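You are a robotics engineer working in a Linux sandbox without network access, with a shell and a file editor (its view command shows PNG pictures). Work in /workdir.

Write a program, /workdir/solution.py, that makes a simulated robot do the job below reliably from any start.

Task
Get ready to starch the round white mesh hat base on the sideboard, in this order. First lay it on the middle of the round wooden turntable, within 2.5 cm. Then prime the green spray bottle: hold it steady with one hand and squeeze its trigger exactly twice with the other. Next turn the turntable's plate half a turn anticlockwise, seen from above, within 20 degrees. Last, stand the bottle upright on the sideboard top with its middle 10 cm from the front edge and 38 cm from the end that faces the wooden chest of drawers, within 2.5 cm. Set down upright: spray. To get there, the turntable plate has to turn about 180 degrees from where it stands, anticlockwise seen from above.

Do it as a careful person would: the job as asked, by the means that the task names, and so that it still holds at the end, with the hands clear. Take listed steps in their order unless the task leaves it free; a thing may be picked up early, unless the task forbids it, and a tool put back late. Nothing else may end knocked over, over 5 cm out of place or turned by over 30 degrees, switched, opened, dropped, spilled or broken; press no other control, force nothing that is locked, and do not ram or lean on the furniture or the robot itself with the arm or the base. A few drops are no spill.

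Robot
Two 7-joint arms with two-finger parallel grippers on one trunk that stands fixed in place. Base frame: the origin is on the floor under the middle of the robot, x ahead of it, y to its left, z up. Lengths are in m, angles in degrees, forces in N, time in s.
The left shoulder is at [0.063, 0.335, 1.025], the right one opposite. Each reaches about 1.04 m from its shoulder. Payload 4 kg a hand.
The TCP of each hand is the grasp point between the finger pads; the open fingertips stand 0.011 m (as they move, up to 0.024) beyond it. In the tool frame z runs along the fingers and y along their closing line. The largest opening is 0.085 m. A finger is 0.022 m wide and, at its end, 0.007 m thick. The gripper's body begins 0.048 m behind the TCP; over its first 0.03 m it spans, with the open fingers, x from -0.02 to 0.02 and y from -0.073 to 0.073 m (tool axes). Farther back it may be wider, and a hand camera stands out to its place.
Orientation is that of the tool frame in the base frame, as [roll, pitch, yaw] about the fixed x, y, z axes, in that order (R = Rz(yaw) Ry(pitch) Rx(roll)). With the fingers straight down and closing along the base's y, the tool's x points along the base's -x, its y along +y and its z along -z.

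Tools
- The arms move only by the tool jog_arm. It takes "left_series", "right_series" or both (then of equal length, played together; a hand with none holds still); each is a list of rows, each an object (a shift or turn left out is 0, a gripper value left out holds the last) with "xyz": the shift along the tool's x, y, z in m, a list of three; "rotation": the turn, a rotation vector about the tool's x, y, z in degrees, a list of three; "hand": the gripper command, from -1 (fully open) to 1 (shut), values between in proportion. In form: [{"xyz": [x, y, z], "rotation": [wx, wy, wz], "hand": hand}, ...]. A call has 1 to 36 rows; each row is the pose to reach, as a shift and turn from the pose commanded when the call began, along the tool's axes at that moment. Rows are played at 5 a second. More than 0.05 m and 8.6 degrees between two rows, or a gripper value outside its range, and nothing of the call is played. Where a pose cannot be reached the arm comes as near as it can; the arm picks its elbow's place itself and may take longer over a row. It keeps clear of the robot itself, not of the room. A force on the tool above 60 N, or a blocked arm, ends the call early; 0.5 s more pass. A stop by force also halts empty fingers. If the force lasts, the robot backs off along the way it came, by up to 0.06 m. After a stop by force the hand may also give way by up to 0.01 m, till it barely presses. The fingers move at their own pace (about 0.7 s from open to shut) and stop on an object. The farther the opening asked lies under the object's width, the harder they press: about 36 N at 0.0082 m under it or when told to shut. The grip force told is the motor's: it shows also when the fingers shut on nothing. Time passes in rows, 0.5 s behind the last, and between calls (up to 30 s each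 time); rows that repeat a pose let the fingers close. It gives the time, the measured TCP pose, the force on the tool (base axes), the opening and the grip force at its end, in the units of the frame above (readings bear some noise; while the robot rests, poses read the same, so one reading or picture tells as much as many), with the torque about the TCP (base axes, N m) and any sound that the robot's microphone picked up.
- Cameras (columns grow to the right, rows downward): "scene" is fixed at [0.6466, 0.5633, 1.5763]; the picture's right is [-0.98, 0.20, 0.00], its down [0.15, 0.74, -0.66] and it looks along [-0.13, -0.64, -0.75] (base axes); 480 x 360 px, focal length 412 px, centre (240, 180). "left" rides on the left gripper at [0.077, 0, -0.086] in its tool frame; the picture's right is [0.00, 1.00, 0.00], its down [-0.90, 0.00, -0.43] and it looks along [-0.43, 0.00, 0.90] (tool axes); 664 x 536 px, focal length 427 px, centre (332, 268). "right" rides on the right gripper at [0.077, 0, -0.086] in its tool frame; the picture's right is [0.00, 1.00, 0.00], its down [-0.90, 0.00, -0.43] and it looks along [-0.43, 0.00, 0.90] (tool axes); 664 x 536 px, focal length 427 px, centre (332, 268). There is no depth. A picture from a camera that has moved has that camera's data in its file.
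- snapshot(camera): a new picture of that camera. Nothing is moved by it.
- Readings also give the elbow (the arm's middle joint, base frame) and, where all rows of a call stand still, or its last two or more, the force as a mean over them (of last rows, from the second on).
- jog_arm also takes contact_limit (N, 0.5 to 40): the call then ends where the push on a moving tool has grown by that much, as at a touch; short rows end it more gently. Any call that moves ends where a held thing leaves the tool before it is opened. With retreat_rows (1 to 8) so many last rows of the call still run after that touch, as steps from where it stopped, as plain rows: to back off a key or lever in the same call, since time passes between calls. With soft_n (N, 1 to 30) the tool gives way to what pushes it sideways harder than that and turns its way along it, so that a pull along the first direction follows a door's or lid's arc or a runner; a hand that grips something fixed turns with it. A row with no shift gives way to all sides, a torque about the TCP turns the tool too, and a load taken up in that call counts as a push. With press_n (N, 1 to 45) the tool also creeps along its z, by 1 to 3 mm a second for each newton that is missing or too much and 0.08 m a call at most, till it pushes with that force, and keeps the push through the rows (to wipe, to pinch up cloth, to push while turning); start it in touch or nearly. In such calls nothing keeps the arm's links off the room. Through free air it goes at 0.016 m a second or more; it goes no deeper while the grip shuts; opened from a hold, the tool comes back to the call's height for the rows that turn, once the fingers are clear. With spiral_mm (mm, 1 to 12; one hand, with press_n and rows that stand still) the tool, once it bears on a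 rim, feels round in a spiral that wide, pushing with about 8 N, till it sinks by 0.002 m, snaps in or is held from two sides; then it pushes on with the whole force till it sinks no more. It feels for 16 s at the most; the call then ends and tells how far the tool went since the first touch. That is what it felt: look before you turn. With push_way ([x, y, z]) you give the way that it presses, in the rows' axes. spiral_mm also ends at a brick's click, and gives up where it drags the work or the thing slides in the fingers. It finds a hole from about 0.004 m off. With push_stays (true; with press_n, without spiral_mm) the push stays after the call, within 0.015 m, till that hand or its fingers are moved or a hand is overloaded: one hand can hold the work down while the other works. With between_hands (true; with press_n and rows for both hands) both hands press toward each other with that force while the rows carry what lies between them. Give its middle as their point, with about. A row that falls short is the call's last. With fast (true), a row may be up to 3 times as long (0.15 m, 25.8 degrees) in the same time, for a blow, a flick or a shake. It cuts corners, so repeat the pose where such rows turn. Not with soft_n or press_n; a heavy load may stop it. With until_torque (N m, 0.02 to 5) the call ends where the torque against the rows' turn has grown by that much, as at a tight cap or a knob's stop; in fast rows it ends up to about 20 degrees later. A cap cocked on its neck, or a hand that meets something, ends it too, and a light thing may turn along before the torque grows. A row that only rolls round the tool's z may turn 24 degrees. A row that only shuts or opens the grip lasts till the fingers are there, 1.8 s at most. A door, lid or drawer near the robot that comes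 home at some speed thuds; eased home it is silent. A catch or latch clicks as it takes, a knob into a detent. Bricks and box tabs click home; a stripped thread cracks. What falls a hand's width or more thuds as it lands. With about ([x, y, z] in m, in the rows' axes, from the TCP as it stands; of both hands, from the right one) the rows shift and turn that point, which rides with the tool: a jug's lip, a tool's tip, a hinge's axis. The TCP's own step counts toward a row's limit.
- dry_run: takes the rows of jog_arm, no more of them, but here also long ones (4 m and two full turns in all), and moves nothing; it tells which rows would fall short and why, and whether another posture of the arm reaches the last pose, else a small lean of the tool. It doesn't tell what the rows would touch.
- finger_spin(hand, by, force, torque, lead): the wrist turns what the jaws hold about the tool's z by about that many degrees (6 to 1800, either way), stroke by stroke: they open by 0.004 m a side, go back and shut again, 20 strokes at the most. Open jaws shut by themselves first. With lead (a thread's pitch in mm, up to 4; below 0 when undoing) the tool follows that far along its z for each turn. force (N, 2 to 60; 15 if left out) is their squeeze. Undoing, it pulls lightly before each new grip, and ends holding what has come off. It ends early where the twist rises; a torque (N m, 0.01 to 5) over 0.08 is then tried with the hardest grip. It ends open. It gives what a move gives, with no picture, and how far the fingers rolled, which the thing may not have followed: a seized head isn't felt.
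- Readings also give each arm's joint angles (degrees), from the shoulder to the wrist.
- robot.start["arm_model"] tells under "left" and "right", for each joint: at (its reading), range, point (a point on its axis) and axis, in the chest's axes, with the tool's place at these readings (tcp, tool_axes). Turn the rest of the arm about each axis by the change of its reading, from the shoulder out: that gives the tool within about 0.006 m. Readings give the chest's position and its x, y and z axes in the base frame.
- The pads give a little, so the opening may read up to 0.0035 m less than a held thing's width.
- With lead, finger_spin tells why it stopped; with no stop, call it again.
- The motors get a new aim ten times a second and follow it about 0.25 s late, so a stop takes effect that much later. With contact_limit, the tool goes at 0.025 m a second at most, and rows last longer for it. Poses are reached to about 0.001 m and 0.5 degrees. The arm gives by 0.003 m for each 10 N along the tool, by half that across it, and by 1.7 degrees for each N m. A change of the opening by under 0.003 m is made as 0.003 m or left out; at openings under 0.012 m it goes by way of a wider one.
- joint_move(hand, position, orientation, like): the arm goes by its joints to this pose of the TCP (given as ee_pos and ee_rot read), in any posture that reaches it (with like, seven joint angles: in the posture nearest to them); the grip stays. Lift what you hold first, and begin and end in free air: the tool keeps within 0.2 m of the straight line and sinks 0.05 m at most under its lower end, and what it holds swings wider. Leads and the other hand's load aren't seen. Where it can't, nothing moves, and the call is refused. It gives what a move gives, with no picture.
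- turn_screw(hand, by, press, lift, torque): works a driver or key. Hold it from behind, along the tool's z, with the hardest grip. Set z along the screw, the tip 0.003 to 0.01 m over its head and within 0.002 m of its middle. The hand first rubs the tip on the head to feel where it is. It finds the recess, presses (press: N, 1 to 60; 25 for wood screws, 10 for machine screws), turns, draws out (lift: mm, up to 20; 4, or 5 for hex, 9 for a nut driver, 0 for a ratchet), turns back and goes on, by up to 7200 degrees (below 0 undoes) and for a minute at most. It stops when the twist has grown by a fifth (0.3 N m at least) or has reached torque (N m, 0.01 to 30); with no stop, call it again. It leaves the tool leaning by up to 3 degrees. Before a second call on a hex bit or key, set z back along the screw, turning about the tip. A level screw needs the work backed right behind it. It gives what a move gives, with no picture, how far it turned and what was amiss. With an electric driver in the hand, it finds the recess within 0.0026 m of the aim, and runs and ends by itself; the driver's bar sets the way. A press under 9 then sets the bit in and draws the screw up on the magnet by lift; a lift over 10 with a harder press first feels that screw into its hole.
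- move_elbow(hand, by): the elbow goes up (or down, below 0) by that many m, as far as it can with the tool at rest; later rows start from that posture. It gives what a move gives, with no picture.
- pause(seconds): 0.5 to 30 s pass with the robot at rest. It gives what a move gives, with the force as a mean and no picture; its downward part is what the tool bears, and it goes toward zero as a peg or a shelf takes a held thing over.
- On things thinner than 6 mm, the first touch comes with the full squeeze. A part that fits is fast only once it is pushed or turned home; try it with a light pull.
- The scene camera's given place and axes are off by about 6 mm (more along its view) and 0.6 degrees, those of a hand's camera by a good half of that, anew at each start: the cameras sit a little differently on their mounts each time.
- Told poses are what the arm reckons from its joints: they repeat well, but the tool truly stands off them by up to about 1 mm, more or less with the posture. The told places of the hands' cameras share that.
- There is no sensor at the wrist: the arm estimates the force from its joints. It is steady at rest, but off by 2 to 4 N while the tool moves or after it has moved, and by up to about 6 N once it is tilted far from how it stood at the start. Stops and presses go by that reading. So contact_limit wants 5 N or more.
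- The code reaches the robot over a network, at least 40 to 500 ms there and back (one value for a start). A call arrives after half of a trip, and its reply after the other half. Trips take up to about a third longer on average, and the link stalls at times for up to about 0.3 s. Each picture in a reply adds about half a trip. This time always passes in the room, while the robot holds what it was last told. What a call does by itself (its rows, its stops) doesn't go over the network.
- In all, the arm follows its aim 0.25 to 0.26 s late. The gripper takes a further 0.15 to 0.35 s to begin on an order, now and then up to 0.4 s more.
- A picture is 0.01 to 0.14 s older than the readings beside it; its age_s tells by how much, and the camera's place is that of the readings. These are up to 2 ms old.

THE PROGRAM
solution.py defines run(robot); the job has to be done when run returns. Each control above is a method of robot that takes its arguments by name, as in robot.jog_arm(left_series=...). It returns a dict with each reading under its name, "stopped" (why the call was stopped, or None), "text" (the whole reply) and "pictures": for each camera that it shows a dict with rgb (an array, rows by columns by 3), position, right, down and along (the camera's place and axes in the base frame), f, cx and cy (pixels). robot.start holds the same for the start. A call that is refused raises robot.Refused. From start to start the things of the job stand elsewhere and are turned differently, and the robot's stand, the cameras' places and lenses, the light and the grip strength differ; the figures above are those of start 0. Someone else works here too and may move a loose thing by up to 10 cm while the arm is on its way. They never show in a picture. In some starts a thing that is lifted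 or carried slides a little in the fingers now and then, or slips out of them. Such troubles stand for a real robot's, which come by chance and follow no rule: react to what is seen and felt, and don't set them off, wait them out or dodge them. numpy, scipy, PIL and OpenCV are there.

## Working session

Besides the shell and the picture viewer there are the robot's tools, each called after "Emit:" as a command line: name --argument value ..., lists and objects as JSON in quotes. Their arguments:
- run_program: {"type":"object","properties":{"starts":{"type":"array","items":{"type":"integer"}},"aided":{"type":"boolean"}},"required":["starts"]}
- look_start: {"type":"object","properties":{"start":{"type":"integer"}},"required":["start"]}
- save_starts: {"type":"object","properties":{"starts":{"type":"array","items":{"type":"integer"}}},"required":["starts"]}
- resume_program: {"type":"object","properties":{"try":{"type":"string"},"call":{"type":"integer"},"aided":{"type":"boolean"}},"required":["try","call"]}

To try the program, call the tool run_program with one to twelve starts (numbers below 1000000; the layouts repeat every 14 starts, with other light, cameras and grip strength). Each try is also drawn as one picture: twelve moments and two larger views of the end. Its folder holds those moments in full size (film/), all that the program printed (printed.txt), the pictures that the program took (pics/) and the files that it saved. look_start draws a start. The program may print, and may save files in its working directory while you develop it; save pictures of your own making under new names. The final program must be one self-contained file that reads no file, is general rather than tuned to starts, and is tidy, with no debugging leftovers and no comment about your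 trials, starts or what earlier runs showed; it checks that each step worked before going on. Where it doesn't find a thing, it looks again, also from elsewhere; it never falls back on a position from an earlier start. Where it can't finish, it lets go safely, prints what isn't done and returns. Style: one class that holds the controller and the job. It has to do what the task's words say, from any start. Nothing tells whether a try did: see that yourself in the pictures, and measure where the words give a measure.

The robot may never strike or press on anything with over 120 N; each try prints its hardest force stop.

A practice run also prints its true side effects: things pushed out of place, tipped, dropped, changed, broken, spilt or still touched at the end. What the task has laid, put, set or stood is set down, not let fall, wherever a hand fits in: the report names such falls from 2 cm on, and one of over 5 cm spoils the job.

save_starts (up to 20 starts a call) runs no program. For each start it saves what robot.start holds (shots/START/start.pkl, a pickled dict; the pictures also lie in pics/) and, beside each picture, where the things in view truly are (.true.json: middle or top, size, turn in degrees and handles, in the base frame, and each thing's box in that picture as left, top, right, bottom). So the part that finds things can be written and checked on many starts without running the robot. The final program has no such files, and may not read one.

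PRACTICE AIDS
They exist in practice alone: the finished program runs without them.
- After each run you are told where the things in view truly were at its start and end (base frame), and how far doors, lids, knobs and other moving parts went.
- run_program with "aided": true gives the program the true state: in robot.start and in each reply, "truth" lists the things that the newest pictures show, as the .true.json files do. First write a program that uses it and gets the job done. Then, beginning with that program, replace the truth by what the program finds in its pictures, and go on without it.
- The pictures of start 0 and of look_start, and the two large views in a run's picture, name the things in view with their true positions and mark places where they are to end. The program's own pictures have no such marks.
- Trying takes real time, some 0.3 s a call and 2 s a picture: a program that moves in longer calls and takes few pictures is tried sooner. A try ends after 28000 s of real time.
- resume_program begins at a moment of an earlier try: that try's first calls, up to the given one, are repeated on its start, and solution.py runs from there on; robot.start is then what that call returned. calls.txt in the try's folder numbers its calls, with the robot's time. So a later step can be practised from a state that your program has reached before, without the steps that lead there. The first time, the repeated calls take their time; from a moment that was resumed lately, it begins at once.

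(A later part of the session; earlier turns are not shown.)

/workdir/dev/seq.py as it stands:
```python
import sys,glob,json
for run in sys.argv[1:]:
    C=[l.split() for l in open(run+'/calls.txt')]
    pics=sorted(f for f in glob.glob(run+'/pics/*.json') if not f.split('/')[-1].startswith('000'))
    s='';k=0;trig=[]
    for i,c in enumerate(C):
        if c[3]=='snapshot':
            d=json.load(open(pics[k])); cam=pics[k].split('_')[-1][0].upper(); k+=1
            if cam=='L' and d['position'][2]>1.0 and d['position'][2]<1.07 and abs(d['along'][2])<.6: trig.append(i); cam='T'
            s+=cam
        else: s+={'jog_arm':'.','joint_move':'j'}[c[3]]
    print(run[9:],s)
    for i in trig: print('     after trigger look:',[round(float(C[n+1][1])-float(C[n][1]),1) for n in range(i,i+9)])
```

Emit:
run_program --starts '[1412,1413,50021,50102,77777,123456,234567,345678,456789,567891,678912,789123]'

```text
start 1412: the program ran to its end; ended at 221 s after 108 calls; force stops 0; side effects: none; picture: runs/023_start1412/film.png
truly, at the start (base frame, m): buckram hat base middle [0.717, -0.038, 0.814], turned 5.0 degrees; turntable top [0.7, 0.14, 0.834], turned -90.0 degrees; starch spray middle [0.841, -0.301, 0.912], turned 0.0 degrees; spray starch bottle trigger middle [0.811, -0.301, 0.98], turned to -0.0 degrees (shut 0.0, open 20.0); turntable plate middle [0.699, 0.14, 0.827], turned to 0.0 degrees (shut 0.0, open 360.0); sideboard top top [0.738, -0.4, 0.8], turned -90.0 degrees; timer dial middle [0.62, -0.25, 0.848], turned to 0.0 degrees (shut 0.0, open 355.0); kitchen timer middle [0.62, -0.25, 0.817], turned -90.0 degrees; hook pot middle [0.62, 0.49, 0.999], turned -90.0 degrees
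truly, at the end (base frame, m): buckram hat base middle [0.695, 0.142, 0.848], turned 152.0 degrees; turntable top [0.7, 0.14, 0.834], turned 88.0 degrees; starch spray middle [0.623, -0.083, 0.912], turned 0.0 degrees; spray starch bottle trigger middle [0.592, -0.084, 0.98], turned to -0.0 degrees (shut 0.0, open 20.0); turntable plate middle [0.701, 0.14, 0.827], turned to 178.1 degrees (shut 0.0, open 360.0); sideboard top top [0.738, -0.4, 0.8], turned -90.0 degrees; timer dial middle [0.62, -0.25, 0.848], turned to 0.0 degrees (shut 0.0, open 355.0); wooden jar lid middle [0.883, -0.08, 0.967], turned -90.0 degrees; kitchen timer middle [0.62, -0.25, 0.817], turned -90.0 degrees
truly, parts that move: spray starch bottle trigger turns from 0 (shut) to 20 (open) degrees: -0 at the start, -0 to 20 on the way, -0 at the end; turntable plate turns from 0 (shut) to 360 (open) degrees: 0 at the start, 0 to 178.1 on the way, 178.1 at the end; timer dial turns from 0 (shut) to 355 (open) degrees: 0 at the start, 0 to 0 on the way, 0 at the end; top sideboard drawer slides from 0 (shut) to 308 (open) mm: 0 at the start, 0 to 0 on the way, 0 at the end; left sideboard door turns from 0 (shut) to 108 (open) degrees: 0 at the start, 0 to 0 on the way, 0 at the end
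The job is done.

start 1413: the program ran to its end; ended at 169 s after 93 calls; force stops 0; side effects: none; picture: runs/023_start1413/film.png
truly, at the start (base frame, m): buckram hat base middle [0.643, -0.056, 0.814], turned -89.0 degrees; turntable top [0.75, 0.14, 0.834], turned -90.0 degrees; starch spray middle [0.73, -0.163, 0.912], turned 0.0 degrees; spray starch bottle trigger middle [0.7, -0.163, 0.98], turned to -0.0 degrees (shut 0.0, open 20.0); turntable plate middle [0.749, 0.14, 0.827], turned to 0.0 degrees (shut 0.0, open 360.0); sideboard top top [0.788, -0.4, 0.8], turned -90.0 degrees; crochet hook middle [0.681, 0.483, 1.017], turned 5.0 degrees; hook pot middle [0.67, 0.49, 0.999], turned -90.0 degrees; crochet hook middle [0.68, 0.499, 1.017], turned 5.0 degrees
truly, at the end (base frame, m): buckram hat base middle [0.745, 0.14, 0.848], turned 110.0 degrees; turntable top [0.75, 0.14, 0.834], turned 90.0 degrees; starch spray middle [0.674, -0.083, 0.912], turned 0.0 degrees; spray starch bottle trigger middle [0.644, -0.083, 0.98], turned to -0.0 degrees (shut 0.0, open 20.0); turntable plate middle [0.751, 0.14, 0.827], turned to 179.7 degrees (shut 0.0, open 360.0); sideboard top top [0.788, -0.4, 0.8], turned -90.0 degrees; crochet hook middle [0.681, 0.483, 1.017], turned 5.0 degrees; crochet hook middle [0.68, 0.499, 1.017], turned 5.0 degrees; hook pot middle [0.67, 0.49, 0.999], turned -90.0 degrees; timer dial middle [0.67, -0.25, 0.848], turned to 0.0 degrees (shut 0.0, open 355.0); wooden jar lid middle [0.89, -0.037, 0.967], turned -90.0 degrees; kitchen timer middle [0.67, -0.25, 0.817], turned -90.0 degrees
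truly, parts that move: spray starch bottle trigger turns from 0 (shut) to 20 (open) degrees: -0 at the start, -0 to 20 on the way, -0 at the end; turntable plate turns from 0 (shut) to 360 (open) degrees: 0 at the start, 0 to 179.7 on the way, 179.7 at the end; timer dial turns from 0 (shut) to 355 (open) degrees: 0 at the start, 0 to 0 on the way, 0 at the end; top sideboard drawer slides from 0 (shut) to 308 (open) mm: 0 at the start, 0 to 0 on the way, 0 at the end; left sideboard door turns from 0 (shut) to 108 (open) degrees: 0 at the start, 0 to 0 on the way, 0 at the end; top right chest drawer slides from 0 (shut) to 343 (open) mm: 0 at the start, 0 to 0 on the way, 0 at the end
The job is done.

start 50021: the program ran to its end; ended at 190 s after 93 calls; force stops 0; side effects: none; picture: runs/023_start50021/film.png
truly, at the start (base frame, m): buckram hat base middle [0.643, -0.056, 0.814], turned -89.0 degrees; turntable top [0.75, 0.14, 0.834], turned -90.0 degrees; starch spray middle [0.73, -0.163, 0.912], turned 0.0 degrees; spray starch bottle trigger middle [0.7, -0.163, 0.98], turned to -0.0 degrees (shut 0.0, open 20.0); turntable plate middle [0.749, 0.14, 0.827], turned to 0.0 degrees (shut 0.0, open 360.0); sideboard top top [0.788, -0.4, 0.8], turned -90.0 degrees; timer dial middle [0.67, -0.25, 0.848], turned to 0.0 degrees (shut 0.0, open 355.0); kitchen timer middle [0.67, -0.25, 0.817], turned -90.0 degrees; crochet hook middle [0.681, 0.483, 1.017], turned 5.0 degrees; hook pot middle [0.67, 0.49, 0.999], turned -90.0 degrees; crochet hook middle [0.68, 0.499, 1.017], turned 5.0 degrees
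truly, at the end (base frame, m): buckram hat base middle [0.751, 0.137, 0.848], turned 111.0 degrees; turntable top [0.75, 0.14, 0.834], turned 91.0 degrees; starch spray middle [0.675, -0.081, 0.912], turned 0.0 degrees; spray starch bottle trigger middle [0.644, -0.081, 0.98], turned to -0.0 degrees (shut 0.0, open 20.0); turntable plate middle [0.751, 0.14, 0.827], turned to 181.3 degrees (shut 0.0, open 360.0); sideboard top top [0.788, -0.4, 0.8], turned -90.0 degrees; crochet hook middle [0.681, 0.483, 1.017], turned 5.0 degrees; crochet hook middle [0.68, 0.499, 1.017], turned 5.0 degrees; hook pot middle [0.67, 0.49, 0.999], turned -90.0 degrees; timer dial middle [0.67, -0.25, 0.848], turned to 0.0 degrees (shut 0.0, open 355.0); wooden jar lid middle [0.89, -0.037, 0.967], turned -90.0 degrees; kitchen timer middle [0.67, -0.25, 0.817], turned -90.0 degrees
truly, parts that move: spray starch bottle trigger turns from 0 (shut) to 20 (open) degrees: -0 at the start, -0 to 20 on the way, -0 at the end; turntable plate turns from 0 (shut) to 360 (open) degrees: 0 at the start, 0 to 181.3 on the way, 181.3 at the end; timer dial turns from 0 (shut) to 355 (open) degrees: 0 at the start, 0 to 0 on the way, 0 at the end; top sideboard drawer slides from 0 (shut) to 308 (open) mm: 0 at the start, 0 to 0 on the way, 0 at the end; left sideboard door turns from 0 (shut) to 108 (open) degrees: 0 at the start, 0 to 0 on the way, 0 at the end; top right chest drawer slides from 0 (shut) to 343 (open) mm: 0 at the start, 0 to 0 on the way, 0 at the end
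The job is done.

start 50102: the program ran to its end; ended at 256 s after 118 calls; force stops 0; side effects: none; picture: runs/023_start50102/film.png
truly, at the start (base frame, m): buckram hat base middle [0.652, 0.048, 0.814], turned -92.0 degrees; turntable top [0.65, 0.24, 0.834], turned -90.0 degrees; starch spray middle [0.836, -0.02, 0.912], turned 0.0 degrees; spray starch bottle trigger middle [0.806, -0.02, 0.98], turned to -0.0 degrees (shut 0.0, open 20.0); turntable plate middle [0.649, 0.24, 0.827], turned to 0.0 degrees (shut 0.0, open 360.0); sideboard top top [0.688, -0.3, 0.8], turned -90.0 degrees; timer dial middle [0.57, -0.15, 0.848], turned to 0.0 degrees (shut 0.0, open 355.0); kitchen timer middle [0.57, -0.15, 0.817], turned -90.0 degrees; hook pot middle [0.57, 0.59, 0.999], turned -90.0 degrees
truly, at the end (base frame, m): buckram hat base middle [0.647, 0.237, 0.848], turned 61.0 degrees; turntable top [0.65, 0.24, 0.834], turned 91.0 degrees; starch spray middle [0.577, 0.018, 0.912], turned 0.0 degrees; spray starch bottle trigger middle [0.546, 0.018, 0.98], turned to -0.0 degrees (shut 0.0, open 20.0); turntable plate middle [0.651, 0.24, 0.827], turned to 181.1 degrees (shut 0.0, open 360.0); sideboard top top [0.688, -0.3, 0.8], turned -90.0 degrees; wooden jar lid middle [0.79, 0.08, 0.967], turned -90.0 degrees; timer dial middle [0.57, -0.15, 0.848], turned to 0.0 degrees (shut 0.0, open 355.0); notions jar middle [0.79, 0.08, 0.882], turned -90.0 degrees; iron plug middle [0.887, -0.37, 1.0], turned -90.0 degrees
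truly, parts that move: spray starch bottle trigger turns from 0 (shut) to 20 (open) degrees: -0 at the start, -0 to 20 on the way, -0 at the end; turntable plate turns from 0 (shut) to 360 (open) degrees: 0 at the start, 0 to 181.1 on the way, 181.1 at the end; timer dial turns from 0 (shut) to 355 (open) degrees: 0 at the start, 0 to 0 on the way, 0 at the end; left sideboard door turns from 0 (shut) to 108 (open) degrees: 0 at the start, 0 to 0 on the way, 0 at the end
The job is done.

start 77777: the program ran to its end; ended at 191 s after 97 calls; force stops 0; side effects: none; picture: runs/023_start77777/film.png
truly, at the start (base frame, m): buckram hat base middle [0.68, -0.087, 0.814], turned 2.0 degrees; turntable top [0.7, 0.19, 0.834], turned -90.0 degrees; starch spray middle [0.839, -0.219, 0.912], turned 0.0 degrees; spray starch bottle trigger middle [0.809, -0.219, 0.98], turned to -0.0 degrees (shut 0.0, open 20.0); turntable plate middle [0.699, 0.19, 0.827], turned to 0.0 degrees (shut 0.0, open 360.0); sideboard top top [0.738, -0.35, 0.8], turned -90.0 degrees; timer dial middle [0.62, -0.2, 0.848], turned to 0.0 degrees (shut 0.0, open 355.0); kitchen timer middle [0.62, -0.2, 0.817], turned -90.0 degrees; hook pot middle [0.62, 0.54, 0.999], turned -90.0 degrees; wooden jar lid middle [0.809, -0.03, 0.967], turned -90.0 degrees
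truly, at the end (base frame, m): buckram hat base middle [0.709, 0.189, 0.848], turned 163.0 degrees; turntable top [0.7, 0.19, 0.834], turned 91.0 degrees; starch spray middle [0.622, -0.029, 0.912], turned 0.0 degrees; spray starch bottle trigger middle [0.592, -0.03, 0.98], turned to -0.0 degrees (shut 0.0, open 20.0); turntable plate middle [0.701, 0.19, 0.827], turned to 181.0 degrees (shut 0.0, open 360.0); sideboard top top [0.738, -0.35, 0.8], turned -90.0 degrees; wooden jar lid middle [0.809, -0.03, 0.967], turned -90.0 degrees; timer dial middle [0.62, -0.2, 0.848], turned to 0.0 degrees (shut 0.0, open 355.0); kitchen timer middle [0.62, -0.2, 0.817], turned -90.0 degrees; notions jar middle [0.809, -0.03, 0.882], turned -90.0 degrees
truly, parts that move: spray starch bottle trigger turns from 0 (shut) to 20 (open) degrees: -0 at the start, -0 to 20 on the way, -0 at the end; turntable plate turns from 0 (shut) to 360 (open) degrees: 0 at the start, 0 to 181 on the way, 181 at the end; timer dial turns from 0 (shut) to 355 (open) degrees: 0 at the start, 0 to 0 on the way, 0 at the end; top sideboard drawer slides from 0 (shut) to 308 (open) mm: 0 at the start, 0 to 0 on the way, 0 at the end; left sideboard door turns from 0 (shut) to 108 (open) degrees: 0 at the start, 0 to 0 on the way, 0 at the end
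The job is done.

start 123456: the program ran to its end; ended at 177 s after 96 calls; force stops 0; side effects: none; picture: runs/023_start123456/film.png
truly, at the start (base frame, m): buckram hat base middle [0.589, 0.024, 0.814], turned 177.0 degrees; turntable top [0.7, 0.19, 0.834], turned -90.0 degrees; starch spray middle [0.881, -0.147, 0.912], turned 0.0 degrees; spray starch bottle trigger middle [0.851, -0.147, 0.98], turned to -0.0 degrees (shut 0.0, open 20.0); turntable plate middle [0.699, 0.19, 0.827], turned to 0.0 degrees (shut 0.0, open 360.0); timer dial middle [0.62, -0.2, 0.848], turned to 0.0 degrees (shut 0.0, open 355.0); crochet hook middle [0.631, 0.533, 1.017], turned 5.0 degrees; hook pot middle [0.62, 0.54, 0.999], turned -90.0 degrees; crochet hook middle [0.63, 0.549, 1.017], turned 5.0 degrees; kitchen timer middle [0.62, -0.2, 0.817], turned -90.0 degrees
truly, at the end (base frame, m): buckram hat base middle [0.696, 0.189, 0.848], turned -11.0 degrees; turntable top [0.7, 0.19, 0.834], turned 92.0 degrees; starch spray middle [0.627, -0.03, 0.912], turned 0.0 degrees; spray starch bottle trigger middle [0.596, -0.03, 0.98], turned to -0.0 degrees (shut 0.0, open 20.0); turntable plate middle [0.701, 0.19, 0.827], turned to 181.8 degrees (shut 0.0, open 360.0); sideboard top top [0.738, -0.35, 0.8], turned -90.0 degrees; timer dial middle [0.62, -0.2, 0.848], turned to 0.0 degrees (shut 0.0, open 355.0); crochet hook middle [0.631, 0.533, 1.017], turned 5.0 degrees; crochet hook middle [0.63, 0.549, 1.017], turned 5.0 degrees; hook pot middle [0.62, 0.54, 0.999], turned -90.0 degrees; kitchen timer middle [0.62, -0.2, 0.817], turned -90.0 degrees; wooden jar lid middle [0.892, -0.03, 0.967], turned -90.0 degrees
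truly, parts that move: spray starch bottle trigger turns from 0 (shut) to 20 (open) degrees: -0 at the start, -0 to 20 on the way, -0 at the end; turntable plate turns from 0 (shut) to 360 (open) degrees: 0 at the start, 0 to 181.8 on the way, 181.8 at the end; timer dial turns from 0 (shut) to 355 (open) degrees: 0 at the start, 0 to 0 on the way, 0 at the end; top sideboard drawer slides from 0 (shut) to 308 (open) mm: 0 at the start, 0 to 0 on the way, 0 at the end; left sideboard door turns from 0 (shut) to 108 (open) degrees: 0 at the start, 0 to 0 on the way, 0 at the end; top right chest drawer slides from 0 (shut) to 343 (open) mm: 0 at the start, 0 to 0 on the way, 0 at the end
The job is done.

start 234567: the program ran to its end; ended at 180 s after 97 calls; force stops 0; side effects: none; picture: runs/023_start234567/film.png
truly, at the start (base frame, m): buckram hat base middle [0.648, -0.051, 0.814], turned 162.0 degrees; turntable top [0.7, 0.14, 0.834], turned -90.0 degrees; starch spray middle [0.857, -0.276, 0.912], turned 0.0 degrees; spray starch bottle trigger middle [0.827, -0.276, 0.98], turned to -0.0 degrees (shut 0.0, open 20.0); turntable plate middle [0.699, 0.14, 0.827], turned to 0.0 degrees (shut 0.0, open 360.0); sideboard top top [0.738, -0.4, 0.8], turned -90.0 degrees
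truly, at the end (base frame, m): buckram hat base middle [0.702, 0.14, 0.848], turned -38.0 degrees; turntable top [0.7, 0.14, 0.834], turned 89.0 degrees; starch spray middle [0.624, -0.081, 0.912], turned 0.0 degrees; spray starch bottle trigger middle [0.593, -0.081, 0.98], turned to -0.0 degrees (shut 0.0, open 20.0); turntable plate middle [0.701, 0.14, 0.827], turned to 179.2 degrees (shut 0.0, open 360.0); sideboard top top [0.738, -0.4, 0.8], turned -90.0 degrees; wooden jar lid middle [0.84, -0.111, 0.967], turned -90.0 degrees; timer dial middle [0.62, -0.25, 0.848], turned to 0.0 degrees (shut 0.0, open 355.0); kitchen timer middle [0.62, -0.25, 0.817], turned -90.0 degrees; notions jar middle [0.84, -0.111, 0.882], turned -90.0 degrees
truly, parts that move: spray starch bottle trigger turns from 0 (shut) to 20 (open) degrees: -0 at the start, -0 to 20 on the way, -0 at the end; turntable plate turns from 0 (shut) to 360 (open) degrees: 0 at the start, 0 to 179.2 on the way, 179.2 at the end; timer dial turns from 0 (shut) to 355 (open) degrees: 0 at the start, 0 to 0 on the way, 0 at the end; top sideboard drawer slides from 0 (shut) to 308 (open) mm: 0 at the start, 0 to 0 on the way, 0 at the end; left sideboard door turns from 0 (shut) to 108 (open) degrees: 0 at the start, 0 to 0 on the way, 0 at the end
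The job is done.

start 345678: the program ran to its end; ended at 177 s after 97 calls; force stops 0; side effects: none; picture: runs/023_start345678/film.png
truly, at the start (base frame, m): buckram hat base middle [0.589, 0.024, 0.814], turned 177.0 degrees; turntable top [0.7, 0.19, 0.834], turned -90.0 degrees; starch spray middle [0.881, -0.147, 0.912], turned 0.0 degrees; spray starch bottle trigger middle [0.851, -0.147, 0.98], turned to -0.0 degrees (shut 0.0, open 20.0); turntable plate middle [0.699, 0.19, 0.827], turned to 0.0 degrees (shut 0.0, open 360.0); timer dial middle [0.62, -0.2, 0.848], turned to 0.0 degrees (shut 0.0, open 355.0); crochet hook middle [0.631, 0.533, 1.017], turned 5.0 degrees; hook pot middle [0.62, 0.54, 0.999], turned -90.0 degrees; crochet hook middle [0.63, 0.549, 1.017], turned 5.0 degrees; kitchen timer middle [0.62, -0.2, 0.817], turned -90.0 degrees
truly, at the end (base frame, m): buckram hat base middle [0.703, 0.19, 0.848], turned -15.0 degrees; turntable top [0.7, 0.19, 0.834], turned 89.0 degrees; starch spray middle [0.622, -0.032, 0.912], turned 0.0 degrees; spray starch bottle trigger middle [0.591, -0.032, 0.98], turned to -0.0 degrees (shut 0.0, open 20.0); turntable plate middle [0.701, 0.19, 0.827], turned to 179.3 degrees (shut 0.0, open 360.0); sideboard top top [0.738, -0.35, 0.8], turned -90.0 degrees; timer dial middle [0.62, -0.2, 0.848], turned to 0.0 degrees (shut 0.0, open 355.0); crochet hook middle [0.63, 0.549, 1.017], turned 5.0 degrees; hook pot middle [0.62, 0.54, 0.999], turned -90.0 degrees; kitchen timer middle [0.62, -0.2, 0.817], turned -90.0 degrees; wooden jar lid middle [0.892, -0.03, 0.967], turned -90.0 degrees
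truly, parts that move: spray starch bottle trigger turns from 0 (shut) to 20 (open) degrees: -0 at the start, -0 to 20 on the way, -0 at the end; turntable plate turns from 0 (shut) to 360 (open) degrees: 0 at the start, 0 to 179.3 on the way, 179.3 at the end; timer dial turns from 0 (shut) to 355 (open) degrees: 0 at the start, 0 to 0 on the way, 0 at the end; top sideboard drawer slides from 0 (shut) to 308 (open) mm: 0 at the start, 0 to 0 on the way, 0 at the end; left sideboard door turns from 0 (shut) to 108 (open) degrees: 0 at the start, 0 to 0 on the way, 0 at the end; top right chest drawer slides from 0 (shut) to 343 (open) mm: 0 at the start, 0 to 0 on the way, 0 at the end
The job is done.

start 456789: the program ran to its end; ended at 203 s after 96 calls; force stops 0; side effects: none; picture: runs/023_start456789/film.png
truly, at the start (base frame, m): buckram hat base middle [0.648, -0.051, 0.814], turned 162.0 degrees; turntable top [0.7, 0.14, 0.834], turned -90.0 degrees; starch spray middle [0.857, -0.276, 0.912], turned 0.0 degrees; spray starch bottle trigger middle [0.827, -0.276, 0.98], turned to -0.0 degrees (shut 0.0, open 20.0); turntable plate middle [0.699, 0.14, 0.827], turned to 0.0 degrees (shut 0.0, open 360.0); sideboard top top [0.738, -0.4, 0.8], turned -90.0 degrees; timer dial middle [0.62, -0.25, 0.848], turned to 0.0 degrees (shut 0.0, open 355.0); crochet hook middle [0.631, 0.483, 1.017], turned 5.0 degrees; crochet hook middle [0.63, 0.499, 1.017], turned 5.0 degrees; hook pot middle [0.62, 0.49, 0.999], turned -90.0 degrees; kitchen timer middle [0.62, -0.25, 0.817], turned -90.0 degrees
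truly, at the end (base frame, m): buckram hat base middle [0.706, 0.138, 0.848], turned -35.0 degrees; turntable top [0.7, 0.14, 0.834], turned 93.0 degrees; starch spray middle [0.624, -0.077, 0.912], turned 0.0 degrees; spray starch bottle trigger middle [0.593, -0.077, 0.98], turned to -0.0 degrees (shut 0.0, open 20.0); turntable plate middle [0.701, 0.14, 0.827], turned to 182.7 degrees (shut 0.0, open 360.0); sideboard top top [0.738, -0.4, 0.8], turned -90.0 degrees; wooden jar lid middle [0.84, -0.111, 0.967], turned -90.0 degrees; timer dial middle [0.62, -0.25, 0.848], turned to 0.0 degrees (shut 0.0, open 355.0); kitchen timer middle [0.62, -0.25, 0.817], turned -90.0 degrees; notions jar middle [0.84, -0.111, 0.882], turned -90.0 degrees
truly, parts that move: spray starch bottle trigger turns from 0 (shut) to 20 (open) degrees: -0 at the start, -0 to 20 on the way, -0 at the end; turntable plate turns from 0 (shut) to 360 (open) degrees: 0 at the start, -1.6 to 182.7 on the way, 182.7 at the end; timer dial turns from 0 (shut) to 355 (open) degrees: 0 at the start, 0 to 0 on the way, 0 at the end; top sideboard drawer slides from 0 (shut) to 308 (open) mm: 0 at the start, 0 to 0 on the way, 0 at the end
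The job is done.

start 567891: the program ran to its end; ended at 192 s after 94 calls; force stops 0; side effects: none; picture: runs/023_start567891/film.png
truly, at the start (base frame, m): buckram hat base middle [0.674, -0.006, 0.814], turned -103.0 degrees; turntable top [0.7, 0.19, 0.834], turned -90.0 degrees; starch spray middle [0.856, -0.164, 0.912], turned 0.0 degrees; spray starch bottle trigger middle [0.826, -0.164, 0.98], turned to -0.0 degrees (shut 0.0, open 20.0); turntable plate middle [0.699, 0.19, 0.827], turned to 0.0 degrees (shut 0.0, open 360.0); sideboard top top [0.738, -0.35, 0.8], turned -90.0 degrees; timer dial middle [0.62, -0.2, 0.848], turned to 0.0 degrees (shut 0.0, open 355.0); kitchen timer middle [0.62, -0.2, 0.817], turned -90.0 degrees
truly, at the end (base frame, m): buckram hat base middle [0.699, 0.191, 0.848], turned 57.0 degrees; turntable top [0.7, 0.19, 0.834], turned 90.0 degrees; starch spray middle [0.627, -0.033, 0.912], turned 0.0 degrees; spray starch bottle trigger middle [0.596, -0.034, 0.98], turned to -0.0 degrees (shut 0.0, open 20.0); turntable plate middle [0.701, 0.19, 0.827], turned to 179.7 degrees (shut 0.0, open 360.0); sideboard top top [0.738, -0.35, 0.8], turned -90.0 degrees; timer dial middle [0.62, -0.2, 0.848], turned to 0.0 degrees (shut 0.0, open 355.0); wooden jar lid middle [0.84, 0.011, 0.967], turned -90.0 degrees; kitchen timer middle [0.62, -0.2, 0.817], turned -90.0 degrees; notions jar middle [0.84, 0.011, 0.882], turned -90.0 degrees
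truly, parts that move: spray starch bottle trigger turns from 0 (shut) to 20 (open) degrees: -0 at the start, -0 to 20 on the way, -0 at the end; turntable plate turns from 0 (shut) to 360 (open) degrees: 0 at the start, 0 to 179.7 on the way, 179.7 at the end; timer dial turns from 0 (shut) to 355 (open) degrees: 0 at the start, 0 to 0 on the way, 0 at the end; top sideboard drawer slides from 0 (shut) to 308 (open) mm: 0 at the start, 0 to 0 on the way, 0 at the end; left sideboard door turns from 0 (shut) to 108 (open) degrees: 0 at the start, 0 to 0 on the way, 0 at the end
The job is done.

start 678912: the program ran to its end; ended at 195 s after 100 calls; force stops 0; side effects: none; picture: runs/023_start678912/film.png
truly, at the start (base frame, m): buckram hat base middle [0.652, 0.048, 0.814], turned -92.0 degrees; turntable top [0.65, 0.24, 0.834], turned -90.0 degrees; starch spray middle [0.836, -0.02, 0.912], turned 0.0 degrees; spray starch bottle trigger middle [0.806, -0.02, 0.98], turned to -0.0 degrees (shut 0.0, open 20.0); turntable plate middle [0.649, 0.24, 0.827], turned to 0.0 degrees (shut 0.0, open 360.0); timer dial middle [0.57, -0.15, 0.848], turned to 0.0 degrees (shut 0.0, open 355.0); kitchen timer middle [0.57, -0.15, 0.817], turned -90.0 degrees; wooden jar lid middle [0.79, 0.08, 0.967], turned -90.0 degrees; crochet hook middle [0.581, 0.583, 1.017], turned 5.0 degrees; crochet hook middle [0.58, 0.599, 1.017], turned 5.0 degrees; hook pot middle [0.57, 0.59, 0.999], turned -90.0 degrees; notions jar middle [0.79, 0.08, 0.882], turned -90.0 degrees
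truly, at the end (base frame, m): buckram hat base middle [0.646, 0.236, 0.848], turned 61.0 degrees; turntable top [0.65, 0.24, 0.834], turned 93.0 degrees; starch spray middle [0.576, 0.024, 0.912], turned 0.0 degrees; spray starch bottle trigger middle [0.545, 0.024, 0.98], turned to -0.0 degrees (shut 0.0, open 20.0); turntable plate middle [0.651, 0.24, 0.827], turned to 183.0 degrees (shut 0.0, open 360.0); sideboard top top [0.688, -0.3, 0.8], turned -90.0 degrees; wooden jar lid middle [0.79, 0.08, 0.967], turned -90.0 degrees; timer dial middle [0.57, -0.15, 0.848], turned to 0.0 degrees (shut 0.0, open 355.0); crochet hook middle [0.581, 0.583, 1.017], turned 5.0 degrees; notions jar middle [0.79, 0.08, 0.882], turned -90.0 degrees; crochet hook middle [0.58, 0.599, 1.017], turned 5.0 degrees; hook pot middle [0.57, 0.59, 0.999], turned -90.0 degrees; iron plug middle [0.887, -0.37, 1.0], turned -90.0 degrees
truly, parts that move: spray starch bottle trigger turns from 0 (shut) to 20 (open) degrees: -0 at the start, -0 to 20 on the way, -0 at the end; turntable plate turns from 0 (shut) to 360 (open) degrees: 0 at the start, 0 to 183 on the way, 183 at the end; timer dial turns from 0 (shut) to 355 (open) degrees: 0 at the start, 0 to 0 on the way, 0 at the end; top right chest drawer slides from 0 (shut) to 343 (open) mm: 0 at the start, 0 to 0 on the way, 0 at the end
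The job is done.

start 789123: the program ran to its end; ended at 174 s after 92 calls; force stops 0; side effects: none; picture: runs/023_start789123/film.png
truly, at the start (base frame, m): buckram hat base middle [0.643, -0.056, 0.814], turned -89.0 degrees; turntable top [0.75, 0.14, 0.834], turned -90.0 degrees; starch spray middle [0.73, -0.163, 0.912], turned 0.0 degrees; spray starch bottle trigger middle [0.7, -0.163, 0.98], turned to -0.0 degrees (shut 0.0, open 20.0); turntable plate middle [0.749, 0.14, 0.827], turned to 0.0 degrees (shut 0.0, open 360.0); sideboard top top [0.788, -0.4, 0.8], turned -90.0 degrees; hook pot middle [0.67, 0.49, 0.999], turned -90.0 degrees; crochet hook middle [0.68, 0.499, 1.017], turned 5.0 degrees
truly, at the end (base frame, m): buckram hat base middle [0.751, 0.138, 0.848], turned 113.0 degrees; turntable top [0.75, 0.14, 0.834], turned 93.0 degrees; starch spray middle [0.677, -0.08, 0.912], turned 1.0 degrees; spray starch bottle trigger middle [0.646, -0.081, 0.98], turned to -0.0 degrees (shut 0.0, open 20.0); turntable plate middle [0.751, 0.14, 0.827], turned to 182.7 degrees (shut 0.0, open 360.0); sideboard top top [0.788, -0.4, 0.8], turned -90.0 degrees; timer dial middle [0.67, -0.25, 0.848], turned to 0.0 degrees (shut 0.0, open 355.0); wooden jar lid middle [0.89, -0.037, 0.967], turned -90.0 degrees; kitchen timer middle [0.67, -0.25, 0.817], turned -90.0 degrees
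truly, parts that move: spray starch bottle trigger turns from 0 (shut) to 20 (open) degrees: -0 at the start, -0 to 20 on the way, -0 at the end; turntable plate turns from 0 (shut) to 360 (open) degrees: 0 at the start, 0 to 182.7 on the way, 182.7 at the end; timer dial turns from 0 (shut) to 355 (open) degrees: 0 at the start, 0 to 0 on the way, 0 at the end; top sideboard drawer slides from 0 (shut) to 308 (open) mm: 0 at the start, 0 to 0 on the way, 0 at the end; left sideboard door turns from 0 (shut) to 108 (open) degrees: 0 at the start, 0 to 0 on the way, 0 at the end
The job is done.
```

```bash
cd /workdir; python3 dev/seq.py runs/023_*; cmp solution.py dev/core.py && cmp solution.py runs/023_start1412/solution.py && echo same
```

```text
start123456 ..jLR.LR...LR..LR.LR..LR.LR.......LR.LR..jLR.L.L.......T..........j.L...........L........jLR.LR.
     after trigger look: [1.2, 2.3, 2.3, 2.4, 2.3, 2.2, 1.5, 1.7, 2.9]
start1412 ..jLR.LR.......LR.LR...LR..LR.LR..LR.LR......jLR.LR..jLR.L.L.......T..........j.L...........L........jLR.LR.
     after trigger look: [1.4, 2.5, 2.4, 2.5, 2.5, 2.3, 1.5, 1.7, 3.3]
start1413 ..LR.LR.j..LR..LR.LR..LR.LR......LR.LR..jLR.L.L......T..........j.L.........j.L........LR.LR.
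     after trigger look: [1.2, 2.4, 2.3, 2.4, 2.4, 2.4, 1.4, 1.6, 3.0]
start234567 ..jjLR.LR...LR..LR.LR..LR.LR......jLR.LR..jLR.L.L.......T..........j.L...........L........jLR.LR.
     after trigger look: [1.3, 2.4, 1.8, 3.6, 1.8, 2.4, 1.6, 1.6, 3.7]
start345678 ..jLR.LR...LR..LR.LR..LR.LR.......jLR.LR..jLR.L.L.......T..........j.L...........L........jLR.LR.
     after trigger look: [1.2, 2.4, 2.3, 2.4, 2.3, 2.4, 1.4, 1.6, 3.4]
start456789 ..jLR.LR...LR..LR.LR..LR.LR......jLR.LR..jLR.L.L.......T..........j.L...........L........jLR.LR.
     after trigger look: [1.6, 2.6, 2.5, 3.6, 2.5, 3.9, 1.6, 1.9, 3.4]
start50021 ...LR.LR...LR..LR.LR..LR.LR......LR.LR..jLR.L.L......T..........j.L...........L........LR.LR.
     after trigger look: [1.5, 2.6, 2.5, 3.4, 2.5, 3.5, 1.6, 1.8, 3.5]
start50102 ..jjLR.LR...LR..LR.LR..LR.LR......jjLR.LR..jLR.L.L..........jLR.LR..jLR.L.L...T..........j.L...........L........LR.LR.
     after trigger look: [1.6, 2.9, 2.6, 2.7, 2.6, 2.6, 1.8, 1.8, 3.4]
start567891 ..LR.LR...LR..LR.LR..LR.LR......LR.LR..jLR.L.L.......T..........j.L...........L........jLR.LR.
     after trigger look: [1.6, 2.6, 2.5, 2.6, 2.5, 2.6, 1.6, 1.9, 3.3]
start678912 ..jjLR.LR.LR...LR..LR.LR..LR.LR......jLR.LR..jLR.L.L.......T...........L..........j.L........jLR.LR.
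     after trigger look: [1.4, 2.5, 2.3, 2.5, 2.4, 2.5, 1.5, 1.7, 3.0]
start77777 ..jLR.LR...LR..LR.LR..LR.LR.......jjLR.LR..jLR.L.L.......T..........j.L...........L........LR.LR.
     after trigger look: [1.3, 2.5, 2.6, 3.3, 2.4, 2.5, 1.5, 1.7, 3.1]
start789123 ..LR.LR...LR..LR.LR..LR.LR......LR.LR..jLR.L.L......T..........j.L...........L........LR.LR.
     after trigger look: [1.3, 2.5, 2.4, 2.5, 2.5, 2.6, 1.4, 1.7, 3.1]
same
```

View /workdir/runs/023_start50102/film.png

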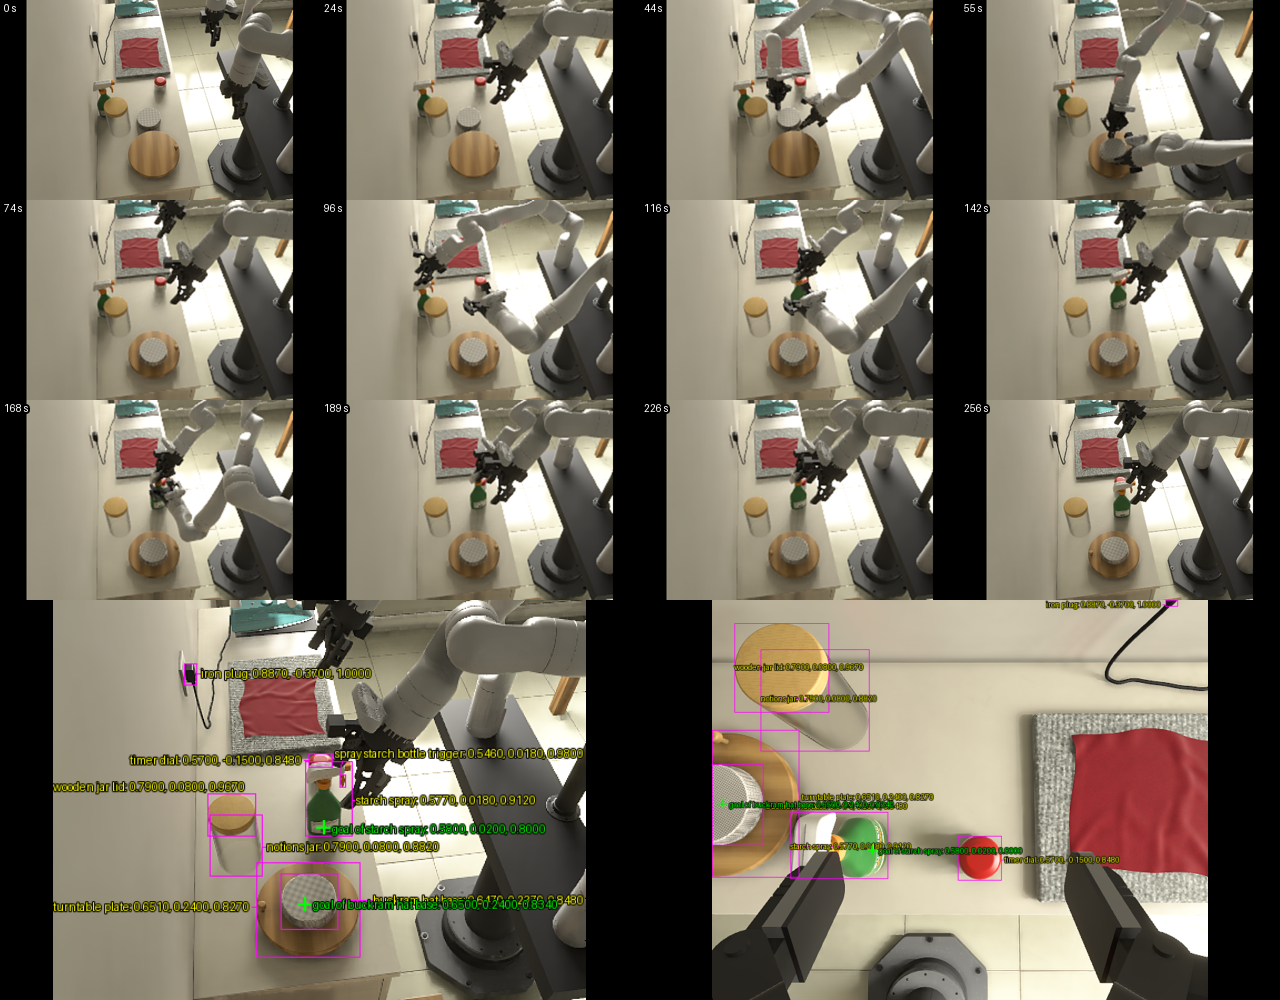

